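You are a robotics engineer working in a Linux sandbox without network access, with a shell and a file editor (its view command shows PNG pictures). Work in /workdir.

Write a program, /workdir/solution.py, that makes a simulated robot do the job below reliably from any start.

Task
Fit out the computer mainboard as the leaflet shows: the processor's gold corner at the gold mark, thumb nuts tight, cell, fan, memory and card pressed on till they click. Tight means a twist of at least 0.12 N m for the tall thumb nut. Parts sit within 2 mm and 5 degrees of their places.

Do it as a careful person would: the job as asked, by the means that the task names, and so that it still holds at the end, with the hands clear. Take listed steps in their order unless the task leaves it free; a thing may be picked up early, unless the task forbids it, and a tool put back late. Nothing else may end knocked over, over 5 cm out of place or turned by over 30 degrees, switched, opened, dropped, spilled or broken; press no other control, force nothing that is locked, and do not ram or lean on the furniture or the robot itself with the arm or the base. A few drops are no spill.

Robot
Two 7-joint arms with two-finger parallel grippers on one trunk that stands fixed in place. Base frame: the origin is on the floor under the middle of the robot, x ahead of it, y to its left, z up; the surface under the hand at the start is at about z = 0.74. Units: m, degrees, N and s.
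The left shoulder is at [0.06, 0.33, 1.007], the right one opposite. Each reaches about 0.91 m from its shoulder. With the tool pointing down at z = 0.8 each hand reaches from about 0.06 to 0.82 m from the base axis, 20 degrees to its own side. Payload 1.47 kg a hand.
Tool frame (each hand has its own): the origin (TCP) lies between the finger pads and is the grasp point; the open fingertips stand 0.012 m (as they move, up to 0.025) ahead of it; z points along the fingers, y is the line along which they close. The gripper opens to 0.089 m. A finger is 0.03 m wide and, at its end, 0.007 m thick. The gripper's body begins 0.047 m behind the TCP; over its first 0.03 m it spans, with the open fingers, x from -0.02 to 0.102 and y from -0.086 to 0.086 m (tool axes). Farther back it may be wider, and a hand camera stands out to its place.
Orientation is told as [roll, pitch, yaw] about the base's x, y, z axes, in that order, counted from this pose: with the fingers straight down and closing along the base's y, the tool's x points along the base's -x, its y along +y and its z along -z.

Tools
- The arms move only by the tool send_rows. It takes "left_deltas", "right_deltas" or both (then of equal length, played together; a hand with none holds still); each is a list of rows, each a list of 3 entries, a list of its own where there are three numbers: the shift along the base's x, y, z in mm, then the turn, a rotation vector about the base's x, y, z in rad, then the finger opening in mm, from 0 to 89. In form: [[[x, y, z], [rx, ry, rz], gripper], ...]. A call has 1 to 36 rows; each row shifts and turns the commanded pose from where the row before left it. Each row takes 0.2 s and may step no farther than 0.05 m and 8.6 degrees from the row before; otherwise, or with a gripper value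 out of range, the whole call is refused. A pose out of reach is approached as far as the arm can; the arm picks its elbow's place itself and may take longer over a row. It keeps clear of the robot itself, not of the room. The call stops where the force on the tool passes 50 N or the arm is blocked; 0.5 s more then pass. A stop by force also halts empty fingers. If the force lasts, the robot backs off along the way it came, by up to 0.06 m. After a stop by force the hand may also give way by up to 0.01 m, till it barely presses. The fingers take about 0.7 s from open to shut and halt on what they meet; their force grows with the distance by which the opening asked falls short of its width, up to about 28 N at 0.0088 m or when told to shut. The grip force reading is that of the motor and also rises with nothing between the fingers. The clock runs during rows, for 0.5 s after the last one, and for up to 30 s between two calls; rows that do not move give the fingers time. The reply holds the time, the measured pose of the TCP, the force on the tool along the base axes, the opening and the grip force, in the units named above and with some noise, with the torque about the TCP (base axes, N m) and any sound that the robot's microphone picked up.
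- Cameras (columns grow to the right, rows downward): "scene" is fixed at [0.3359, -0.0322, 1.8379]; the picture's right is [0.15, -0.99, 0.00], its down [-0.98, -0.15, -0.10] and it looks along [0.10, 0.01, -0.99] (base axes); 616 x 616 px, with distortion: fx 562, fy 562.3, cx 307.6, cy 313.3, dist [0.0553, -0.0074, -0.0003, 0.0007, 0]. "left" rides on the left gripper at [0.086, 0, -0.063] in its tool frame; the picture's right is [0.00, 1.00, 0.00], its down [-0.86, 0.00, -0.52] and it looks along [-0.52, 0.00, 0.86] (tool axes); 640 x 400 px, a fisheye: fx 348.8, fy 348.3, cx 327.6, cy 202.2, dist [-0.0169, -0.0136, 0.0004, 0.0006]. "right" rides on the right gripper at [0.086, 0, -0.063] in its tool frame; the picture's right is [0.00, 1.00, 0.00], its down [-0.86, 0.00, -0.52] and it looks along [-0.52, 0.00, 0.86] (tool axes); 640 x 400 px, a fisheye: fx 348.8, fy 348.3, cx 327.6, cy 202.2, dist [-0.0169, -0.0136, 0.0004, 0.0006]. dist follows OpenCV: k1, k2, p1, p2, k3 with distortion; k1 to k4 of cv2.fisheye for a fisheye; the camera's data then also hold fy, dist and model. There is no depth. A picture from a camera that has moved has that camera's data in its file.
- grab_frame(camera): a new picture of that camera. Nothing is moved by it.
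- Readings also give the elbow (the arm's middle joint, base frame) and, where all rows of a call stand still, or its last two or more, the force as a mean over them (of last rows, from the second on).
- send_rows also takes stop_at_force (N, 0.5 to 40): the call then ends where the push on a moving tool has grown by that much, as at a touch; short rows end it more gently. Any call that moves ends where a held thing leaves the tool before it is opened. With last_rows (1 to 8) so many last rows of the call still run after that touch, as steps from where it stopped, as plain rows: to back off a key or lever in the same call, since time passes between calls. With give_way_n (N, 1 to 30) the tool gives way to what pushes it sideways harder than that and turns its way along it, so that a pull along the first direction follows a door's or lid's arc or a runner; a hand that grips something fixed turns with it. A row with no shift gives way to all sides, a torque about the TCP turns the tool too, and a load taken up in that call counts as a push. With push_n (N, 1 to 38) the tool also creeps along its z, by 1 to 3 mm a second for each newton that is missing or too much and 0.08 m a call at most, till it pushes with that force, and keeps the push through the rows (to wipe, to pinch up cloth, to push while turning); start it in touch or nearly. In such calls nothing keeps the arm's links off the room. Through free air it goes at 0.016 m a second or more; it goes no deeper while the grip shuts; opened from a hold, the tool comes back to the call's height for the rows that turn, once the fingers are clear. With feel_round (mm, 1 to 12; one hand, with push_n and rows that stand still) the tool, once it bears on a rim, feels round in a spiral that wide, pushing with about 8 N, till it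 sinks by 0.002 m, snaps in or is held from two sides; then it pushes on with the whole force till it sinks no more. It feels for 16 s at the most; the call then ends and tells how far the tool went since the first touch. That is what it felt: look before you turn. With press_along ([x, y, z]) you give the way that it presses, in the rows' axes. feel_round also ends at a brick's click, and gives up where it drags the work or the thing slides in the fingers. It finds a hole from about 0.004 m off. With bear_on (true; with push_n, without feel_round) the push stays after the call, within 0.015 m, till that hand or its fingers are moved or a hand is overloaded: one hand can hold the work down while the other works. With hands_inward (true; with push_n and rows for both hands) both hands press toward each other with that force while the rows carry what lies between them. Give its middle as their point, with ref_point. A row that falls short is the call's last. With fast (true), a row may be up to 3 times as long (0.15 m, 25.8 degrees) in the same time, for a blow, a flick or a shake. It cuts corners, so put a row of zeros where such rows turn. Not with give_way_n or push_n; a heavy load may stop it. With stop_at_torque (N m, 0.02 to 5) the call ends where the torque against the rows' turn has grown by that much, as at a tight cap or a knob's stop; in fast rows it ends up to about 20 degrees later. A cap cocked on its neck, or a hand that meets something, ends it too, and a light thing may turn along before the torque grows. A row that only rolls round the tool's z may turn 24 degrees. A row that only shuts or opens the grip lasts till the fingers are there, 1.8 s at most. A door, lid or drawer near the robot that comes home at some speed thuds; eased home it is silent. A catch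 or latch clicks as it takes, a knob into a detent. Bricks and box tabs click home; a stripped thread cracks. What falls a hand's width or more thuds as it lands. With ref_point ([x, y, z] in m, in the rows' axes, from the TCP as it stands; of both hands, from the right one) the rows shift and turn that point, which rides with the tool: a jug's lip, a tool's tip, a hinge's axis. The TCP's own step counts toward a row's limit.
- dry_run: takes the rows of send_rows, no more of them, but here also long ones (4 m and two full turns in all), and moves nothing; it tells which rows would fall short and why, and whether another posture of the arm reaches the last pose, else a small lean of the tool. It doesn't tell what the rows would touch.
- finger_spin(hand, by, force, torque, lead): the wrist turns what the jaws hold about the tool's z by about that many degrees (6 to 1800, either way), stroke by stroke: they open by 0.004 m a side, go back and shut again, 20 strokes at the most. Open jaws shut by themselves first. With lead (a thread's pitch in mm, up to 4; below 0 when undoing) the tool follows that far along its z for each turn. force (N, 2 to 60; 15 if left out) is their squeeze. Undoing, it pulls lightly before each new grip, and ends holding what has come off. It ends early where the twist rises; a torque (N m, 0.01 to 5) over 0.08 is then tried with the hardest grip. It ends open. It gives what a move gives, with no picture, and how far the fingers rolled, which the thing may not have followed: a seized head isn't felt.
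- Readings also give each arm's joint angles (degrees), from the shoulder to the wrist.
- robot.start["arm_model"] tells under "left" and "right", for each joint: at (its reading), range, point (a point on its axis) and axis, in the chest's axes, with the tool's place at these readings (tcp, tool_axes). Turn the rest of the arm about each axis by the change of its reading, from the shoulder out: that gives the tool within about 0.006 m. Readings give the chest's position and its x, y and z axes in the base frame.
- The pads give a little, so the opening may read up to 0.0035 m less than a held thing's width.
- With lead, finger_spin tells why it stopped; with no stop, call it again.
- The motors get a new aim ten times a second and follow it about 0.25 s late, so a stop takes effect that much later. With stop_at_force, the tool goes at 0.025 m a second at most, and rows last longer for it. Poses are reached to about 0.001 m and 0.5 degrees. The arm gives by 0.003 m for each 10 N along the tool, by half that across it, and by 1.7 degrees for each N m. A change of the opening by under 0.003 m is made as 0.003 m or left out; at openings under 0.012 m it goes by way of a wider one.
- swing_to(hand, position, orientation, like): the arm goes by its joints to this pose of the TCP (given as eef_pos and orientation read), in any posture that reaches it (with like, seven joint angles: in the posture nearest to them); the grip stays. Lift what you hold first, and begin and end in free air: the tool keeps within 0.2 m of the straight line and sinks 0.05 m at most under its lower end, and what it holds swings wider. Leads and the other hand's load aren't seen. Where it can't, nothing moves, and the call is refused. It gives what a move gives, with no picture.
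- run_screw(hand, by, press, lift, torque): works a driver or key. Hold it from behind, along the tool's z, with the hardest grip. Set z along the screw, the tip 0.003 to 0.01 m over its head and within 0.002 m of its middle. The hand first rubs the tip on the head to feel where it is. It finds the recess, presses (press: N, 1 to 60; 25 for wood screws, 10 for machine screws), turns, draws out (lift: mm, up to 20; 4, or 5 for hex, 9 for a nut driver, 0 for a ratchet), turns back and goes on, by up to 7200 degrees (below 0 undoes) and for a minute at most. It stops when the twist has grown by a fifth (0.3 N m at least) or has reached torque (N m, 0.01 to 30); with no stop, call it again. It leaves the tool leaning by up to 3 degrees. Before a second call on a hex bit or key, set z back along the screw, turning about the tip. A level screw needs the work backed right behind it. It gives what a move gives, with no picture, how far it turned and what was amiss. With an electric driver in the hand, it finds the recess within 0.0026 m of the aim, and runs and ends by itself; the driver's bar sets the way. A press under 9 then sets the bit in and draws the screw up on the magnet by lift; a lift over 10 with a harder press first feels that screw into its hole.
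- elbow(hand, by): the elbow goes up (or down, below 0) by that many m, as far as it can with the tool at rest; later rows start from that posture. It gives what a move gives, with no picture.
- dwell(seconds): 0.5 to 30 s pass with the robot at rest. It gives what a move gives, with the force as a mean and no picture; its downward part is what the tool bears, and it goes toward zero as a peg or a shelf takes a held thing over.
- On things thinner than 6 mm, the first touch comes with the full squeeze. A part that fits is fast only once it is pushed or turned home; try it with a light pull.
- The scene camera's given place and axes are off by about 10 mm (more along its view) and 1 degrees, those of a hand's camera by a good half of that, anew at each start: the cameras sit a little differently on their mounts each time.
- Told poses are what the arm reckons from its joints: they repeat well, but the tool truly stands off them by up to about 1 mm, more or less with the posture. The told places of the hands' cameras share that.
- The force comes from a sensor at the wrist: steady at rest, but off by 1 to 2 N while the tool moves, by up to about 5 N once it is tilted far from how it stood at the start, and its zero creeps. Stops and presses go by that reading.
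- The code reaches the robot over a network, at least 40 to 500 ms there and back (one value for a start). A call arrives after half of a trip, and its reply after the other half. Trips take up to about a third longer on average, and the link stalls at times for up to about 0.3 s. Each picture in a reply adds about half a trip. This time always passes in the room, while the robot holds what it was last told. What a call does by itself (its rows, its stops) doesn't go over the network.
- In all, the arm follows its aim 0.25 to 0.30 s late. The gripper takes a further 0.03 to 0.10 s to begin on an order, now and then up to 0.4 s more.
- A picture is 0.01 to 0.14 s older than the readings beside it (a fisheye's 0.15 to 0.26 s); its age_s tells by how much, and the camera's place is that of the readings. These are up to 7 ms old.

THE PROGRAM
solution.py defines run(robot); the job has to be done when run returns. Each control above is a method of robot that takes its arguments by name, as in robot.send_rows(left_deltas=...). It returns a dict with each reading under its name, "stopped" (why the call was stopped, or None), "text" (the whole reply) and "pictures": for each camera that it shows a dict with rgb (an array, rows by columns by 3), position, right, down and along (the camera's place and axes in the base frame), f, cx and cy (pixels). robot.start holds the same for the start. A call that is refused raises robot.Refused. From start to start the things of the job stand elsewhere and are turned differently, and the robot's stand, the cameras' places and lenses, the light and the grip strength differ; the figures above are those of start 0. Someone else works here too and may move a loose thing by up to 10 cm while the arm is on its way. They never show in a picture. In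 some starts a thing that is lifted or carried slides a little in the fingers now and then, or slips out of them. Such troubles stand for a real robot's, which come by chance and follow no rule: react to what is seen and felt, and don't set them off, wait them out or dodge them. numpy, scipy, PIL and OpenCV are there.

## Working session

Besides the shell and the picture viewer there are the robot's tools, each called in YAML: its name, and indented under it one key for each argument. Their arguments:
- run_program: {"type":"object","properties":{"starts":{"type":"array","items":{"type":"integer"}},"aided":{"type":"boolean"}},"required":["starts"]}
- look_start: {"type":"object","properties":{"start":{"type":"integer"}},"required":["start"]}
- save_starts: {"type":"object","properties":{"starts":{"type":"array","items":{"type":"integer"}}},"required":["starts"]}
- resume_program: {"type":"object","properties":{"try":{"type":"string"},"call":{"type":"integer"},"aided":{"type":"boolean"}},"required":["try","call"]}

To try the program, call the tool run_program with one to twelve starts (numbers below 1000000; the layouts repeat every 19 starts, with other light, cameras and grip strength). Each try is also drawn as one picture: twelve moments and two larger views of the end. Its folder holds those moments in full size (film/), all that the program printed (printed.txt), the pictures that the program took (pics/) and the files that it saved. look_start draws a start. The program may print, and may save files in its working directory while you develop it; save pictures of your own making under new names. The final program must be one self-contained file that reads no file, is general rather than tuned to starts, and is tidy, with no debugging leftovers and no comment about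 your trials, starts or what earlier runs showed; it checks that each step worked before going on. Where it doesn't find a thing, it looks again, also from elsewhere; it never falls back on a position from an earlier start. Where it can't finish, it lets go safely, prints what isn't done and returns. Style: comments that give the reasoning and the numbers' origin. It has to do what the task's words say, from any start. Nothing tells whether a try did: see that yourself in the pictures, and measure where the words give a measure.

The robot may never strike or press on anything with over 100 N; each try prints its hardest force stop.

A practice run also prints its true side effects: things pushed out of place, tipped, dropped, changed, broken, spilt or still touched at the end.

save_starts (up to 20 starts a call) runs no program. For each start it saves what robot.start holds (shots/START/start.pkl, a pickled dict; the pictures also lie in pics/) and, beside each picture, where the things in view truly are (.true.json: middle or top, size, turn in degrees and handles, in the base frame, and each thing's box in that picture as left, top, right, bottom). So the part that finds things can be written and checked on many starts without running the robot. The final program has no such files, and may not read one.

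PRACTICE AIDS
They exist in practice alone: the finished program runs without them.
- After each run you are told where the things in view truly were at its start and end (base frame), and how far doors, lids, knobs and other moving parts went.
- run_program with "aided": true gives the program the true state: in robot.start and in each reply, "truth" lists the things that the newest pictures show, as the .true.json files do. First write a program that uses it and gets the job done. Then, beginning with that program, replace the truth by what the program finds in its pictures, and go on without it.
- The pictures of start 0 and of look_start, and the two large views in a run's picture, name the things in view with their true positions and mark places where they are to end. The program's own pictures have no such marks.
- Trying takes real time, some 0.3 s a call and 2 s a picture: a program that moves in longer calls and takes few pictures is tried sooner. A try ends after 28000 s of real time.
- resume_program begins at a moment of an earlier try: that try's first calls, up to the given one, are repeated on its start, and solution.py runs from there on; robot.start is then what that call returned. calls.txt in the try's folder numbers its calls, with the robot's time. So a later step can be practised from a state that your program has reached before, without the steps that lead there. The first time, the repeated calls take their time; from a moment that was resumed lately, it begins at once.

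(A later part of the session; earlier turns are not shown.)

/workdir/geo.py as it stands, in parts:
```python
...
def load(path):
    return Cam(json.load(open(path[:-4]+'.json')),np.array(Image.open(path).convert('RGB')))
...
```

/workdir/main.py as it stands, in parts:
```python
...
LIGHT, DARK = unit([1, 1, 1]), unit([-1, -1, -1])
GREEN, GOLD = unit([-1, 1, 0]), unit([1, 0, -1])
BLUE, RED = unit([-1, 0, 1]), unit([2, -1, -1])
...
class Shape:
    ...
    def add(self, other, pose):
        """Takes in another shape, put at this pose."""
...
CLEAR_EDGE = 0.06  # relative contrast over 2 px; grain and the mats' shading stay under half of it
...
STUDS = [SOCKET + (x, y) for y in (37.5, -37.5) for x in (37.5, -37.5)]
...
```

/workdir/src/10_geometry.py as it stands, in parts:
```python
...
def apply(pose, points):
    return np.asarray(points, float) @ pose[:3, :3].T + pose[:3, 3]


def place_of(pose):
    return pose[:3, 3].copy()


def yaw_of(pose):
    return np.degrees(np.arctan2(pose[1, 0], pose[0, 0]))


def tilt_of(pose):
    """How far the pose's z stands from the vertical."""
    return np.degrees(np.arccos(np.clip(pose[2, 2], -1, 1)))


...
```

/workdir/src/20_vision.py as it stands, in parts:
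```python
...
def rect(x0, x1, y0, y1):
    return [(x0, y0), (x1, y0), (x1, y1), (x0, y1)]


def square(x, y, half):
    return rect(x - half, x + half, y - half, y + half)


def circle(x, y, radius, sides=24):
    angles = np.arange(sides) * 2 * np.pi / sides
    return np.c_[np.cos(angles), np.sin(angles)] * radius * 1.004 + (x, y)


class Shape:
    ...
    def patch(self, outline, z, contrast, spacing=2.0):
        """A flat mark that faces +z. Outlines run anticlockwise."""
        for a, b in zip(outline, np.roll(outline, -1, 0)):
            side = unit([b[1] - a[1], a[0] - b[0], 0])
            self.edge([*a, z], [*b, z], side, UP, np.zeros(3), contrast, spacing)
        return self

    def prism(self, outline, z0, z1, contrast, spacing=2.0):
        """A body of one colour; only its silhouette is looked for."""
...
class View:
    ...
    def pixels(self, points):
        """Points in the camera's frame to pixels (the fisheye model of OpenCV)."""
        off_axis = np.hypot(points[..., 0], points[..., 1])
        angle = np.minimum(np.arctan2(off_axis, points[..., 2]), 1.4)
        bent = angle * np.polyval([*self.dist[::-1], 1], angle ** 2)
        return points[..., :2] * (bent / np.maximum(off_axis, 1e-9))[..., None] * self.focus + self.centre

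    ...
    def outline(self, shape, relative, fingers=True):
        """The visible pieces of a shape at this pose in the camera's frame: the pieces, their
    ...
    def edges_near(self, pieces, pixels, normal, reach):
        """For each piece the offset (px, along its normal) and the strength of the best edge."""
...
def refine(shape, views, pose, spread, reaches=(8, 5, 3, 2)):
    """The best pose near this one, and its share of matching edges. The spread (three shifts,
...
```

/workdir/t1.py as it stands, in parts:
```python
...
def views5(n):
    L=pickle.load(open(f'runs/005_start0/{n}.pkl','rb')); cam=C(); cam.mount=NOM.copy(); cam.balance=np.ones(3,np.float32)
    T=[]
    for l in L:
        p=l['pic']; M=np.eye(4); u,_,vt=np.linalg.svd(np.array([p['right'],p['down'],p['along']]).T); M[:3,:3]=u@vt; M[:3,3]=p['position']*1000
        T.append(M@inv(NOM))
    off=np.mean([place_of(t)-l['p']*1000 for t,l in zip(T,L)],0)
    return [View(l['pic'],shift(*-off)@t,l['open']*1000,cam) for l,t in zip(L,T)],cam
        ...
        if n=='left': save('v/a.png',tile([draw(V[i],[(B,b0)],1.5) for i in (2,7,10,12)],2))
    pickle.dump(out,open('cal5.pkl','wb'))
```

View /workdir/v/a.png

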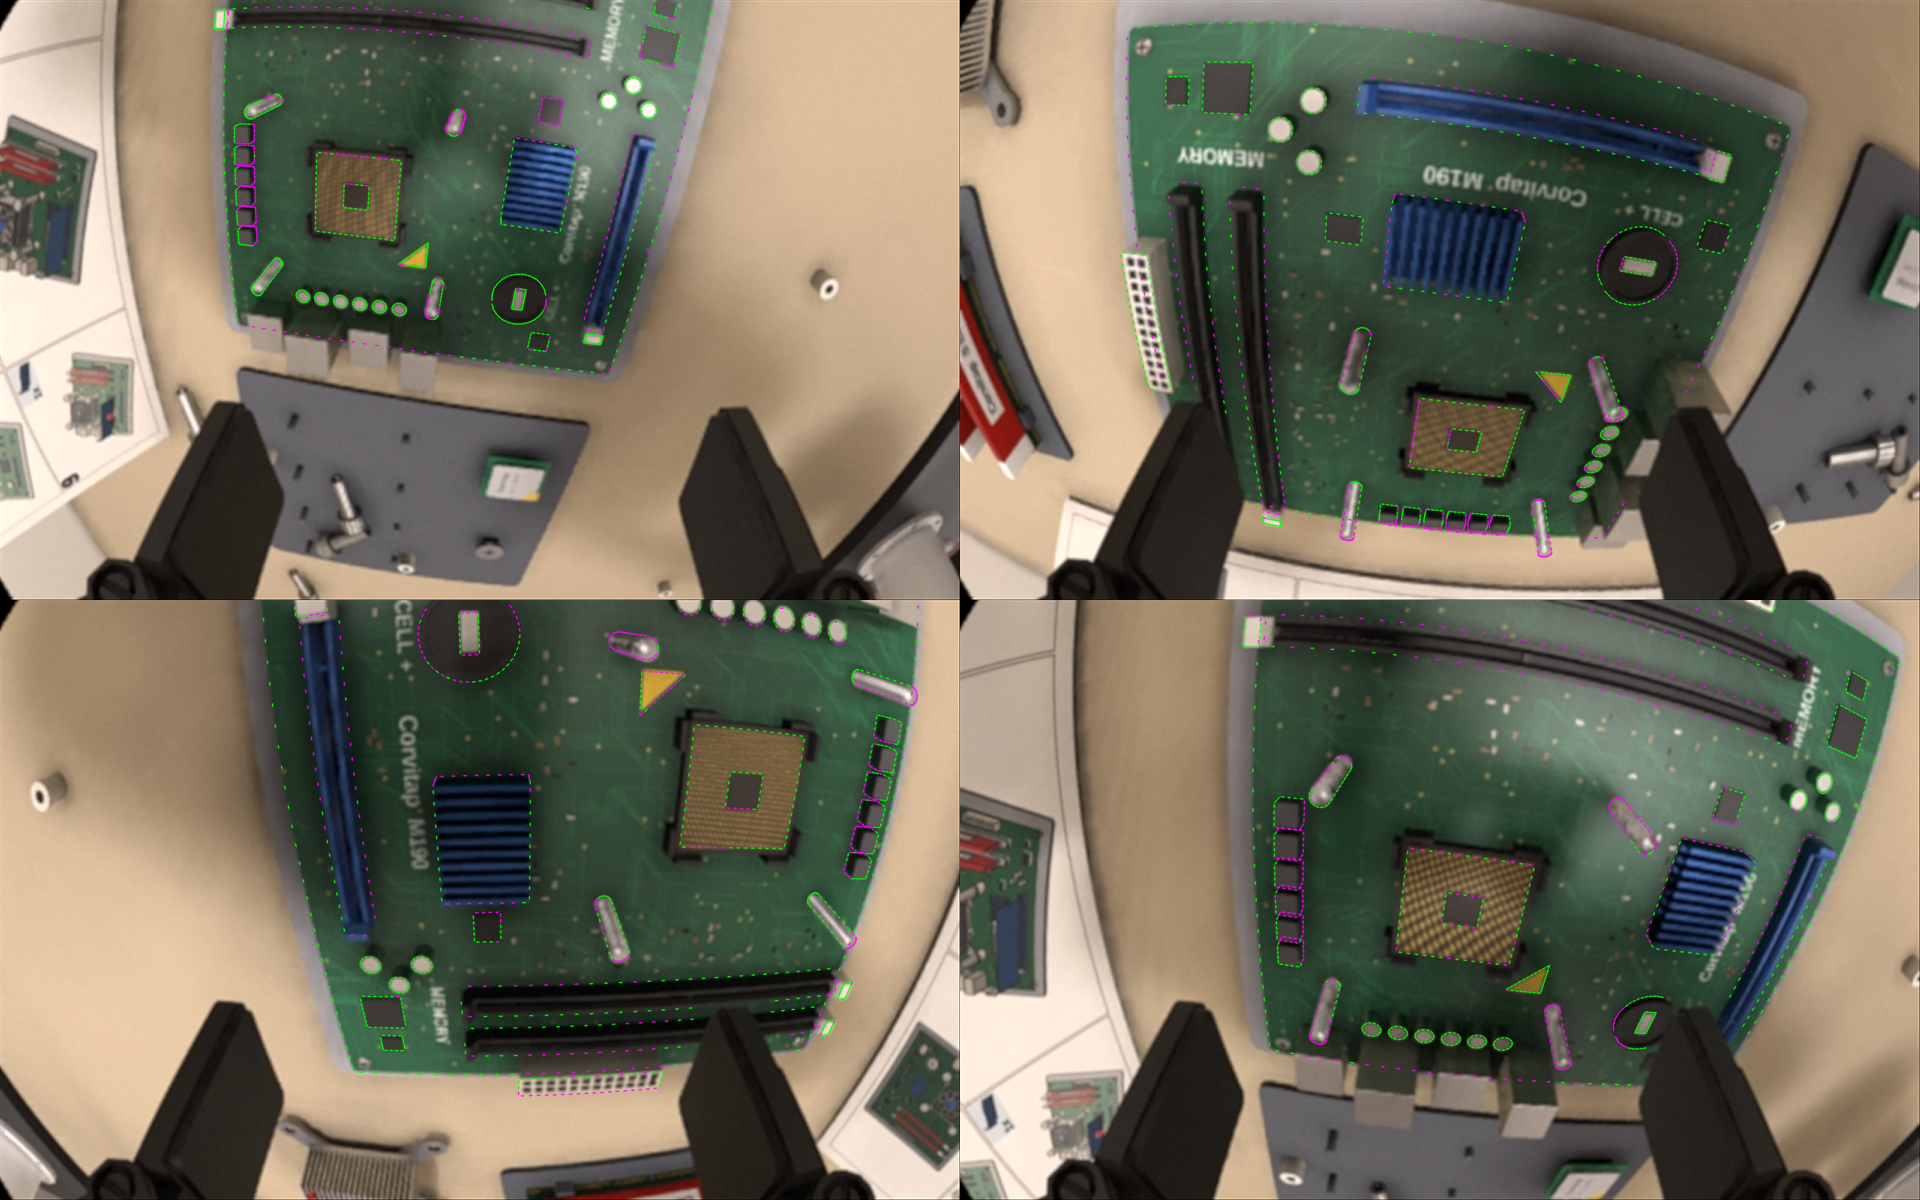

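```bash
cd /workdir; cat >> dev.py <<'EOF'
from scipy.optimize import least_squares
def fitdims(make,p0,vp,reaches=(4,3,2,2),sig=2.0,fixed=()):
    """make(p)->Shape with constant piece count; vp: list of (view, pose)"""
    p=np.array(p0,float); p0=p.copy(); n0=len(make(p).pieces)
    for reach in reaches:
        S=make(p); base=S.pieces[:,0].copy(); J=[]
        for i in range(len(p)):
            for e in (0.01,-0.01):
                q=p.copy(); q[i]+=e; T=make(q)
                if len(T.pieces)==len(base): break
            J.append((T.pieces[:,0]-base)/e)
        J=np.array(J); key={tuple(pc.ravel()):i for i,pc in enumerate(S.pieces)}
        F=[]
        for v,pose in vp:
            rel=inv(v.pose)@pose; pc,px,nr=v.outline(S,rel,fingers=not hasattr(S,'is_gripper'))
            if not len(pc): continue
            off,st=v.edges_near(pc,px,nr,reach); ok=st>CLEAR_EDGE; idx=np.array([key[tuple(a.ravel())] for a in pc])[ok]
            F.append((v,rel,idx,(px+off[:,None]*nr)[ok],nr[ok]))
        def f(d):
            P=base+np.einsum('i,inj->nj',d,J)
            return np.concatenate([np.sum((v.pixels(apply(rel,P[idx]))-e)*nr,1) for v,rel,idx,e,nr in F]+[(p+d-p0)/np.where(np.isin(np.arange(len(p)),fixed),0.001,sig)*0.3])
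        r=least_squares(f,np.zeros(len(p)),loss='cauchy',f_scale=0.4); p=p+r.x
    return p,np.median(np.abs(r.fun)),len(r.fun)
EOF
cat > t2.py <<'EOF'
from t1 import *
cal=pickle.load(open('cal5.pkl','rb'))
VL,cl=views5('left'); VR,cr=views5('right'); cl.mount,bl=cal['left']; cr.mount,br=cal['right']
def rc(x,y,w,h): return rect(x-w/2,x+w/2,y-h/2,y+h/2)
S=Shape
items={
 'pcb':(lambda p:S().prism(rc(*p[:4]),-1.6,p[4],GREEN,6),[0,0,189.3,189.3,0]),
 'tri':(lambda p:S().patch([(p[0],p[1]),(p[0]+p[2],p[1]),(p[0],p[1]+p[2])],p[3],GOLD,1.5),[-49.2,.6,12,0]),
 'pads':(lambda p:S().patch(square(*p[:3]),p[3],GOLD,2.5),[-19,32,17.5,3.4]),
 'sockc':(lambda p:S().patch(square(*p[:3]),p[3],-GOLD,2),[-19,32,5.3,3.4]),
 'contact':(lambda p:S().patch(rc(*p[:4]),p[4],LIGHT,1.5),[-58,-42,10.6,4.6,1.2]),
 'holder':(lambda p:S().prism(circle(*p[:3]),0,p[3],-GREEN),[-58,-42,12,3]),
 'caps':(lambda p:[s:=S(),[s.patch(circle(p[0],p[1]+p[2]*k,p[3],12),p[4],LIGHT) for k in range(6)]][0],[-68,10,9,3.25,6.8]),
 **{'cap%d'%i:(lambda p:S().patch(circle(*p[:3],12),p[3],LIGHT),[x,y,3.25,7]) for i,(x,y) in enumerate(((35,-60),(43,-68),(35,-76)))},
 **{'chip%d'%i:(lambda p:S().prism(rc(*p[:4]),0,p[4],-GREEN),q+[1]) for i,q in enumerate(([61,-77,14,14],[76.5,-76,7,8],[26,-40,10,8],[-80,-55.5,9,9]))},
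 'atx':(lambda p:S().patch(rc(*p[:4]),p[4],LIGHT,3),[88,-4,10,53,12]),
 **{'mem%d'%i:(lambda p:S().prism(rect(p[0]-p[1]/2,p[0]+p[1]/2,p[2],85),0,p[3],-GREEN,4.1),[x,7.5,-49,5]) for i,x in enumerate((53.5,73))},
 'pci':(lambda p:S().prism(rc(*p[:4]),0,p[4],BLUE,4),[-21,-78,90,8,7]),
 'chipset':(lambda p:S().prism(rc(*p[:4]),0,p[4],BLUE,3),[-4,-40,34,24,8]),
 **{'lat%d'%i:(lambda p:S().patch(rc(*p[:4]),p[4],LIGHT,1.5),q+[9.2]) for i,q in enumerate(([53.5,93,8,4.3],[73,93,8,4.3],[-69,-78,4.8,8]))},
 **{'stud%d'%i:(lambda p:S().prism(circle(*p[:3],16),0,p[3],-GREEN,3),[*s,2.5,25]) for i,s in enumerate(STUDS)},
}
P={k:np.array(v[1],float) for k,v in items.items()}
vp=[(v,bl) for v in VL[:14]]+[(v,br) for v in VR[:4]]
for it in range(3):
    B=S()
    for k in items: B.add(items[k][0](P[k]),np.eye(4))
    vp=[(v,refine(B,[v],b,[.5,.5,.3,.1,.1,.1],(3,2,2))[0]) for v,b in vp]
    for k in items:
        P[k],m,n=fitdims(items[k][0],P[k],vp,(3,2))
        if it==2: print(k,P[k],'%.2f'%m,n)
for v,b in vp: print(place_of(b),'%.2f %.2f'%(yaw_of(b),tilt_of(b)),end=' | ')
EOF
python t2.py
```

```text
pcb [ -0.61  -0.03 189.55 189.61  -0.34] 0.13 1107
tri [-49.81   0.76  11.66  -0.5 ] 0.16 490
pads [-18.64  32.02  17.7    3.14] 0.20 948
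sockc [-18.66  31.99   5.5    3.05] 0.10 342
contact [-58.68 -41.98  10.42   4.42   1.05] 0.10 350
holder [-58.66 -41.96  12.09   2.93] 0.16 624
caps [-68.65  10.02   9.     3.16   6.37] 0.10 976
cap0 [ 35.27 -60.03   3.13   6.58] 0.11 208
cap1 [ 43.22 -68.03   3.12   6.6 ] 0.11 204
cap2 [ 35.24 -76.01   3.11   6.58] 0.10 208
chip0 [ 61.29 -77.04  13.95  13.95   0.8 ] 0.10 413
chip1 [ 76.83 -76.07   6.85   7.96   0.81] 0.08 180
chip2 [ 26.27 -40.02   9.99   7.95   0.85] 0.09 235
chip3 [-80.21 -55.45   9.09   8.93   0.54] 0.11 209
atx [87.85 -4.06 10.26 52.96 11.77] 0.21 531
mem0 [ 53.37   7.22 -49.6    6.22] 0.20 686
mem1 [ 72.44   7.16 -50.09   6.11] 0.17 582
pci [-20.01 -78.05  88.64   7.32   6.7 ] 0.23 689
chipset [ -3.72 -40.    34.26  23.32   8.12] 0.33 660
lat0 [53.29 92.87  7.52  4.37  9.59] 0.11 224
lat1 [72.33 92.89  7.52  4.43  9.65] 0.11 162
lat2 [-69.17 -77.94   4.35   7.68   9.51] 0.13 233
stud0 [18.85 69.52  2.71 24.73] 0.18 384
stud1 [-56.11  69.54   2.72  24.46] 0.15 363
stud2 [18.83 -5.45  2.63 24.71] 0.17 420
stud3 [-56.13  -5.41   2.67  24.59] 0.15 259
[629.25  19.98 756.14] -88.12 0.04 | [629.36  20.29 755.87] -88.13 0.03 | [629.34  20.32 755.8 ] -88.12 0.04 | [629.28  20.22 755.83] -88.09 0.03 | [629.26  19.9  755.77] -88.11 0.04 | [629.07  20.36 756.14] -88.11 0.04 | [629.28  20.28 756.17] -88.13 0.02 | [629.39  20.23 755.95] -88.12 0.06 | [629.1   20.25 755.96] -88.10 0.04 | [628.95  20.49 756.07] -88.11 0.05 | [629.38  20.23 756.13] -88.13 0.02 | [629.19  20.52 756.08] -88.16 0.05 | [629.27  20.22 756.06] -88.12 0.01 | [629.24  20.17 756.02] -88.14 0.03 | [628.99  20.41 756.12] -88.36 0.03 | [628.71  20.19 756.11] -88.38 0.06 | [628.97  20.14 756.01] -88.34 0.04 | [628.7   20.32 755.84] -88.36 0.01 | 
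```

```bash
cd /workdir && ls && wc -l src/* && cat src/10_geometry.py src/20_vision.py
```

```text
__pycache__
ba.py
ba_left.pkl
base.py
cal5.pkl
dev.py
g1.py
g2.py
g3.py
g4.py
geo.py
kin.py
main.py
mont.py
pics
runs
shots
solution.py
src
start0
t1.py
t2.py
v
v_left.pkl
xr.npy
   82 src/10_geometry.py
  239 src/20_vision.py
   35 src/30_models.py
  356 total
import itertools

import cv2
import numpy as np
from numpy.linalg import inv, norm
from scipy.spatial.transform import Rotation

# ---------------------------------------------------------------------------
# Poses: 4 x 4 matrices, in mm; angles in degrees
# ---------------------------------------------------------------------------

UP = np.array([0.0, 0.0, 1.0])


def shift(x=0.0, y=0.0, z=0.0):
    pose = np.eye(4)
    pose[:3, 3] = x, y, z
    return pose


def turn(x=0.0, y=0.0, z=0.0):
    """The turn with this rotation vector."""
    pose = np.eye(4)
    pose[:3, :3] = cv2.Rodrigues(np.radians([x, y, z], dtype=float))[0]
    return pose


def step(six):
    return shift(*six[:3]) @ turn(*six[3:6])


def apply(pose, points):
    return np.asarray(points, float) @ pose[:3, :3].T + pose[:3, 3]


def place_of(pose):
    return pose[:3, 3].copy()


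def yaw_of(pose):
    return np.degrees(np.arctan2(pose[1, 0], pose[0, 0]))


def tilt_of(pose):
    """How far the pose's z stands from the vertical."""
    return np.degrees(np.arccos(np.clip(pose[2, 2], -1, 1)))


def turn_between(a, b):
    """The rotation vector (rad, base axes) that takes the axes of a to those of b."""
    return Rotation.from_matrix(b[:3, :3] @ a[:3, :3].T).as_rotvec()


def apart(a, b):
    """The distance and the angle between two poses."""
    return norm(a[:3, 3] - b[:3, 3]), np.degrees(norm(turn_between(a, b)))


def wrapped(angle, period=360):
    return (angle + period / 2) % period - period / 2


def unit(vectors):
    vectors = np.asarray(vectors, float)
    return vectors / np.maximum(norm(vectors, axis=-1, keepdims=True), 1e-9)


def box(x0, x1, y0, y1, z0, z1):
    return np.array([[x0, y0, z0], [x1, y1, z1]], float)


def hidden(points, eye, boxes):
    """Which points have one of the boxes between them and the eye (all in the boxes' frame)."""
    if not len(boxes):
        return np.zeros(len(points), bool)
    ray = eye - points
    ray[np.abs(ray) < 1e-6] = 1e-6
    cuts = (np.asarray(boxes)[:, :, None] - points) / ray
    enters, leaves = cuts.min(1).max(-1), cuts.max(1).min(-1)
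    return ((enters < leaves) & (leaves > 0) & (enters < 1)).any(0)


# ---------------------------------------------------------------------------
# Seeing: edge models, fitted to the pictures of the hand cameras
# ---------------------------------------------------------------------------

# How the inside of an outline differs from what lies round it, as weights of red, green
# and blue. The hues sum to zero, so shade and shadow don't count. ANY takes every change.
LIGHT, DARK = unit([1, 1, 1]), unit([-1, -1, -1])
GREEN, GOLD = unit([-1, 1, 0]), unit([1, 0, -1])
BLUE, RED = unit([-1, 0, 1]), unit([2, -1, -1])
ANY = np.zeros(3)


def rect(x0, x1, y0, y1):
    return [(x0, y0), (x1, y0), (x1, y1), (x0, y1)]


def square(x, y, half):
    return rect(x - half, x + half, y - half, y + half)


def circle(x, y, radius, sides=24):
    angles = np.arange(sides) * 2 * np.pi / sides
    return np.c_[np.cos(angles), np.sin(angles)] * radius * 1.004 + (x, y)


class Shape:
    """A thing as short pieces of edge, and as boxes that hide edges and stand in the way."""

    def __init__(self, *boxes):
        self.boxes = list(boxes)
        # A piece: place, direction, outward direction, its two faces' normals, contrast.
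        self.pieces = np.zeros((0, 6, 3))

    def edge(self, a, b, outward, face, other_face, contrast, spacing):
        a, b = np.asarray(a, float), np.asarray(b, float)
        count = max(1, round(norm(b - a) / spacing))
        pieces = np.tile(np.array([a, unit(b - a), unit(outward), face, other_face, contrast]), (count, 1, 1))
        pieces[:, 0] += (np.arange(count)[:, None] + 0.5) / count * (b - a)
        self.pieces = np.concatenate([self.pieces, pieces])
        return self

    def patch(self, outline, z, contrast, spacing=2.0):
        """A flat mark that faces +z. Outlines run anticlockwise."""
        for a, b in zip(outline, np.roll(outline, -1, 0)):
            side = unit([b[1] - a[1], a[0] - b[0], 0])
            self.edge([*a, z], [*b, z], side, UP, np.zeros(3), contrast, spacing)
        return self

    def prism(self, outline, z0, z1, contrast, spacing=2.0):
        """A body of one colour; only its silhouette is looked for."""
        following = np.roll(outline, -1, 0)
        sides = [unit([b[1] - a[1], a[0] - b[0], 0]) for a, b in zip(outline, following)]
        for a, b, side, before in zip(outline, following, sides, np.roll(sides, 1, 0)):
            self.edge([*a, z1], [*b, z1], side + UP, UP, side, contrast, spacing)
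            self.edge([*a, z0], [*b, z0], side - UP, -UP, side, contrast, spacing)
            if z1 - z0 > 2 * spacing:
                self.edge([*a, z0], [*a, z1], side + before, before, side, contrast, spacing)
        return self

    def add(self, other, pose):
        """Takes in another shape, put at this pose."""
        pieces = other.pieces.copy()
        pieces[:, :5] = pieces[:, :5] @ pose[:3, :3].T
        pieces[:, 0] += pose[:3, 3]
        self.pieces = np.concatenate([self.pieces, pieces])
        for corners in other.boxes:
            corners = apply(pose, list(itertools.product(*corners.T)))
            self.boxes.append(np.array([corners.min(0), corners.max(0)]))
        return self

    def seen_from(self, eye):
        """The pieces that show as an outline: one of their faces is turned to the eye, one not."""
        to_eye = unit(eye - self.pieces[:, 0])
        facing = np.einsum('nkj,nj->nk', self.pieces[:, 3:5], to_eye) > 0
        pieces = self.pieces[facing[:, 0] != facing[:, 1]]
        # The boxes are shrunk a little so that they don't hide their own edges.
        shrunk = [b + np.minimum(0.7, (b[1] - b[0]) / 2.5) * [[1], [-1]] for b in self.boxes]
        return pieces[~hidden(pieces[:, 0], eye, shrunk)]


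def tip_z(opening):
    """How far the fingertips stand ahead of the TCP. They swing on 55 mm links, which gives
    the stated 12 mm when open and 25 mm at the most."""
    return np.sqrt(55.0 ** 2 - (opening / 2 - 8.9) ** 2) - 30.04


class View:
    """A picture of a hand camera, with the tool's pose and the opening at that moment."""

    def __init__(self, picture, tool, opening, camera):
        self.tool, self.opening, self.camera = tool, opening, camera
        self.raw = picture['rgb']
        self.focus = np.array([picture['f'], picture.get('fy', picture['f'])])
        self.centre = np.array([picture['cx'], picture['cy']])
        self.dist = np.asarray(picture['dist'], float)[:4]
        self.size = np.array(self.raw.shape[1::-1])
        tip, half = tip_z(opening), opening / 2
        finger = [box(-17, 17, half - 1.5, half + 11, -30, tip + 1.5), box(-20, 20, half - 5, half + 30, -60, tip - 36)]
        self.fingers = finger + [b[::-1] * [-1, -1, 1] * 1.0 for b in finger]
        self._smooth = {}

    @property
    def pose(self):
        return self.tool @ self.camera.mount

    def rgb(self, blur=0.7):
        if blur not in self._smooth:
            self._smooth[blur] = cv2.GaussianBlur(self.raw.astype(np.float32), (0, 0), blur)
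        return self._smooth[blur] * self.camera.balance

    def pixels(self, points):
        """Points in the camera's frame to pixels (the fisheye model of OpenCV)."""
        off_axis = np.hypot(points[..., 0], points[..., 1])
        angle = np.minimum(np.arctan2(off_axis, points[..., 2]), 1.4)
        bent = angle * np.polyval([*self.dist[::-1], 1], angle ** 2)
        return points[..., :2] * (bent / np.maximum(off_axis, 1e-9))[..., None] * self.focus + self.centre

    def shows(self, points, margin=4, fingers=True):
        """Which points (camera frame) lie in the picture and not behind a finger."""
        pixels = self.pixels(points)
        # The lens leaves the picture's corners black, from a radius of about 1.03 f on.
        inside = ((pixels > margin) & (pixels < self.size - 1 - margin)).all(-1)
        inside &= norm((pixels - self.centre) / self.focus, axis=-1) < 1.0
        if fingers:
            mount = self.camera.mount
            inside &= ~hidden(apply(mount, points), place_of(mount), self.fingers)
        return inside

    def sample(self, pixels, blur=0.7):
        pixels = pixels.astype(np.float32)
        return cv2.remap(self.rgb(blur), pixels[..., 0], pixels[..., 1], cv2.INTER_LINEAR, None, cv2.BORDER_REPLICATE)

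    def colours(self, points):
        """The colours at those of the points (base frame) that the picture shows."""
        points = apply(inv(self.pose), points)
        points = points[self.shows(points)]
        return self.sample(self.pixels(points)[None])[0] if len(points) else np.zeros((0, 3))

    def outline(self, shape, relative, fingers=True):
        """The visible pieces of a shape at this pose in the camera's frame: the pieces, their
        pixels, and their outward normals in the picture."""
        pieces = shape.seen_from(place_of(inv(relative)))
        pieces = pieces[self.shows(apply(relative, pieces[:, 0]), fingers=fingers)]
        here, ahead, outside = (self.pixels(apply(relative, pieces[:, 0] + 0.2 * d))
                                for d in (0, pieces[:, 1], pieces[:, 2]))
        normal = unit(ahead - here)[:, ::-1] * [1, -1]
        normal *= np.sign(np.sum(normal * (outside - here), 1))[:, None]
        return pieces, here, normal

    def edges_near(self, pieces, pixels, normal, reach):
        """For each piece the offset (px, along its normal) and the strength of the best edge."""
        offsets = np.arange(-reach - 2, reach + 3)
        line = pixels[:, None] + offsets[:, None] * normal[:, None]
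        across = normal[:, None, ::-1] * [1, -1]
        profile = sum(self.sample(line + k * across) for k in (-1, 0, 1)) / 3
        strength = contrast_of(profile[:, :-2], profile[:, 2:], pieces[:, None, 5], relative=False)
        level = profile.mean((1, 2))[:, None] + 40
        before, middle, after = strength[:, :-2], strength[:, 1:-1], strength[:, 2:]
        peak = (middle >= before) & (middle > after)
        # Among clear edges the nearest wins; a faint one must be much nearer.
        merit = peak * np.clip(middle / level, 0, 0.3) ** 0.5 * np.exp(-0.5 * (offsets[2:-2] / (0.7 * reach)) ** 2)
        best = np.arange(len(pieces)), merit.argmax(1)
        curve = np.minimum(before[best] - 2 * middle[best] + after[best], -1e-6)
        fine = np.clip(0.5 * (before[best] - after[best]) / curve, -0.5, 0.5)
        return offsets[2:-2][best[1]] + fine, (middle * peak / level)[best]


def contrast_of(inside, outside, weights, relative=True):
    change = inside - outside
    contrast = np.where(weights.any(-1), np.sum(change * weights, -1), 0.8 * norm(change, axis=-1))
    return contrast / ((inside + outside).mean(-1) / 2 + 40) if relative else contrast


CLEAR_EDGE = 0.06  # relative contrast over 2 px; grain and the mats' shading stay under half of it


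def adjust(sightings, spread, reaches=(8, 5, 3, 2)):
    """Finds the unknowns that lay model edges best on picture edges.

    A sighting is (view, shape, relative), where relative(unknowns) is the shape's pose in the
    camera's frame. The unknowns start at zero and are expected within their spread.
    Returns them, and for each sighting the count of visible pieces and of those that match.
    """
    spread = np.asarray(spread, float)
    x = np.zeros(len(spread))
    free = np.flatnonzero(spread)
    for reach in reaches:
        found = []
        for view, shape, relative in sightings:
            pieces, pixels, normal = view.outline(shape, relative(x), fingers=not hasattr(shape, 'is_gripper'))
            if len(pieces):
                offset, strength = view.edges_near(pieces, pixels, normal, reach)
                found.append((view, relative, pieces[:, 0], pixels + offset[:, None] * normal, normal, strength))
        if not found:
            return x, np.zeros((len(sightings), 2))

        def misses(x):
            return np.concatenate([np.sum((view.pixels(apply(relative(x), points)) - edge) * normal, 1)
                                   for view, relative, points, edge, normal, _ in found])

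        strength = np.concatenate([f[5] for f in found])
        trust = np.clip(strength / CLEAR_EDGE - 0.5, 0, 1)
        miss = misses(x)
        slopes = np.stack([(misses(x + 0.01 * np.eye(len(x))[i]) - miss) / 0.01 for i in free], 1)
        # Neighbouring pieces err together, so each counts as if good to about 2 px.
        prior, change = 4 / spread[free] ** 2, np.zeros(len(free))
        for scale in np.geomspace(reach, 0.2 * reach + 0.1, 6):
            weight = trust / (1 + ((miss + slopes @ change) / scale) ** 2) ** 1.5
            change = np.linalg.solve(slopes.T @ (slopes * weight[:, None]) + np.diag(prior),
                                     -slopes.T @ (weight * miss) - prior * x[free])
        x[free] += change
    return x, np.array([matches(view, shape, relative(x)) for view, shape, relative in sightings])


def matches(view, shape, relative):
    """The count of the shape's visible pieces, and of those with a clear edge within a pixel."""
    pieces, pixels, normal = view.outline(shape, relative, fingers=not hasattr(shape, 'is_gripper'))
    if not len(pieces):
        return 0, 0
    offset, strength = view.edges_near(pieces, pixels, normal, 2)
    return len(pieces), np.sum(np.clip(strength / CLEAR_EDGE - 0.5, 0, 1) * np.clip(2 - 1.4 * np.abs(offset), 0, 1))


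def share(counts):
    """The share of matching pieces; a handful of them proves nothing."""
    visible, matching = np.sum(counts, 0)
    return matching / max(visible, 25)


def refine(shape, views, pose, spread, reaches=(8, 5, 3, 2)):
    """The best pose near this one, and its share of matching edges. The spread (three shifts,
    three turns) counts along the base's axes, round the pose's origin."""
    origin = shift(*place_of(pose))
    axes = inv(origin) @ pose
    sightings = [(view, shape, lambda x, before=inv(view.pose) @ origin: before @ step(x) @ axes) for view in views]
    x, counts = adjust(sightings, spread, reaches)
    return origin @ step(x) @ axes, share(counts)
```

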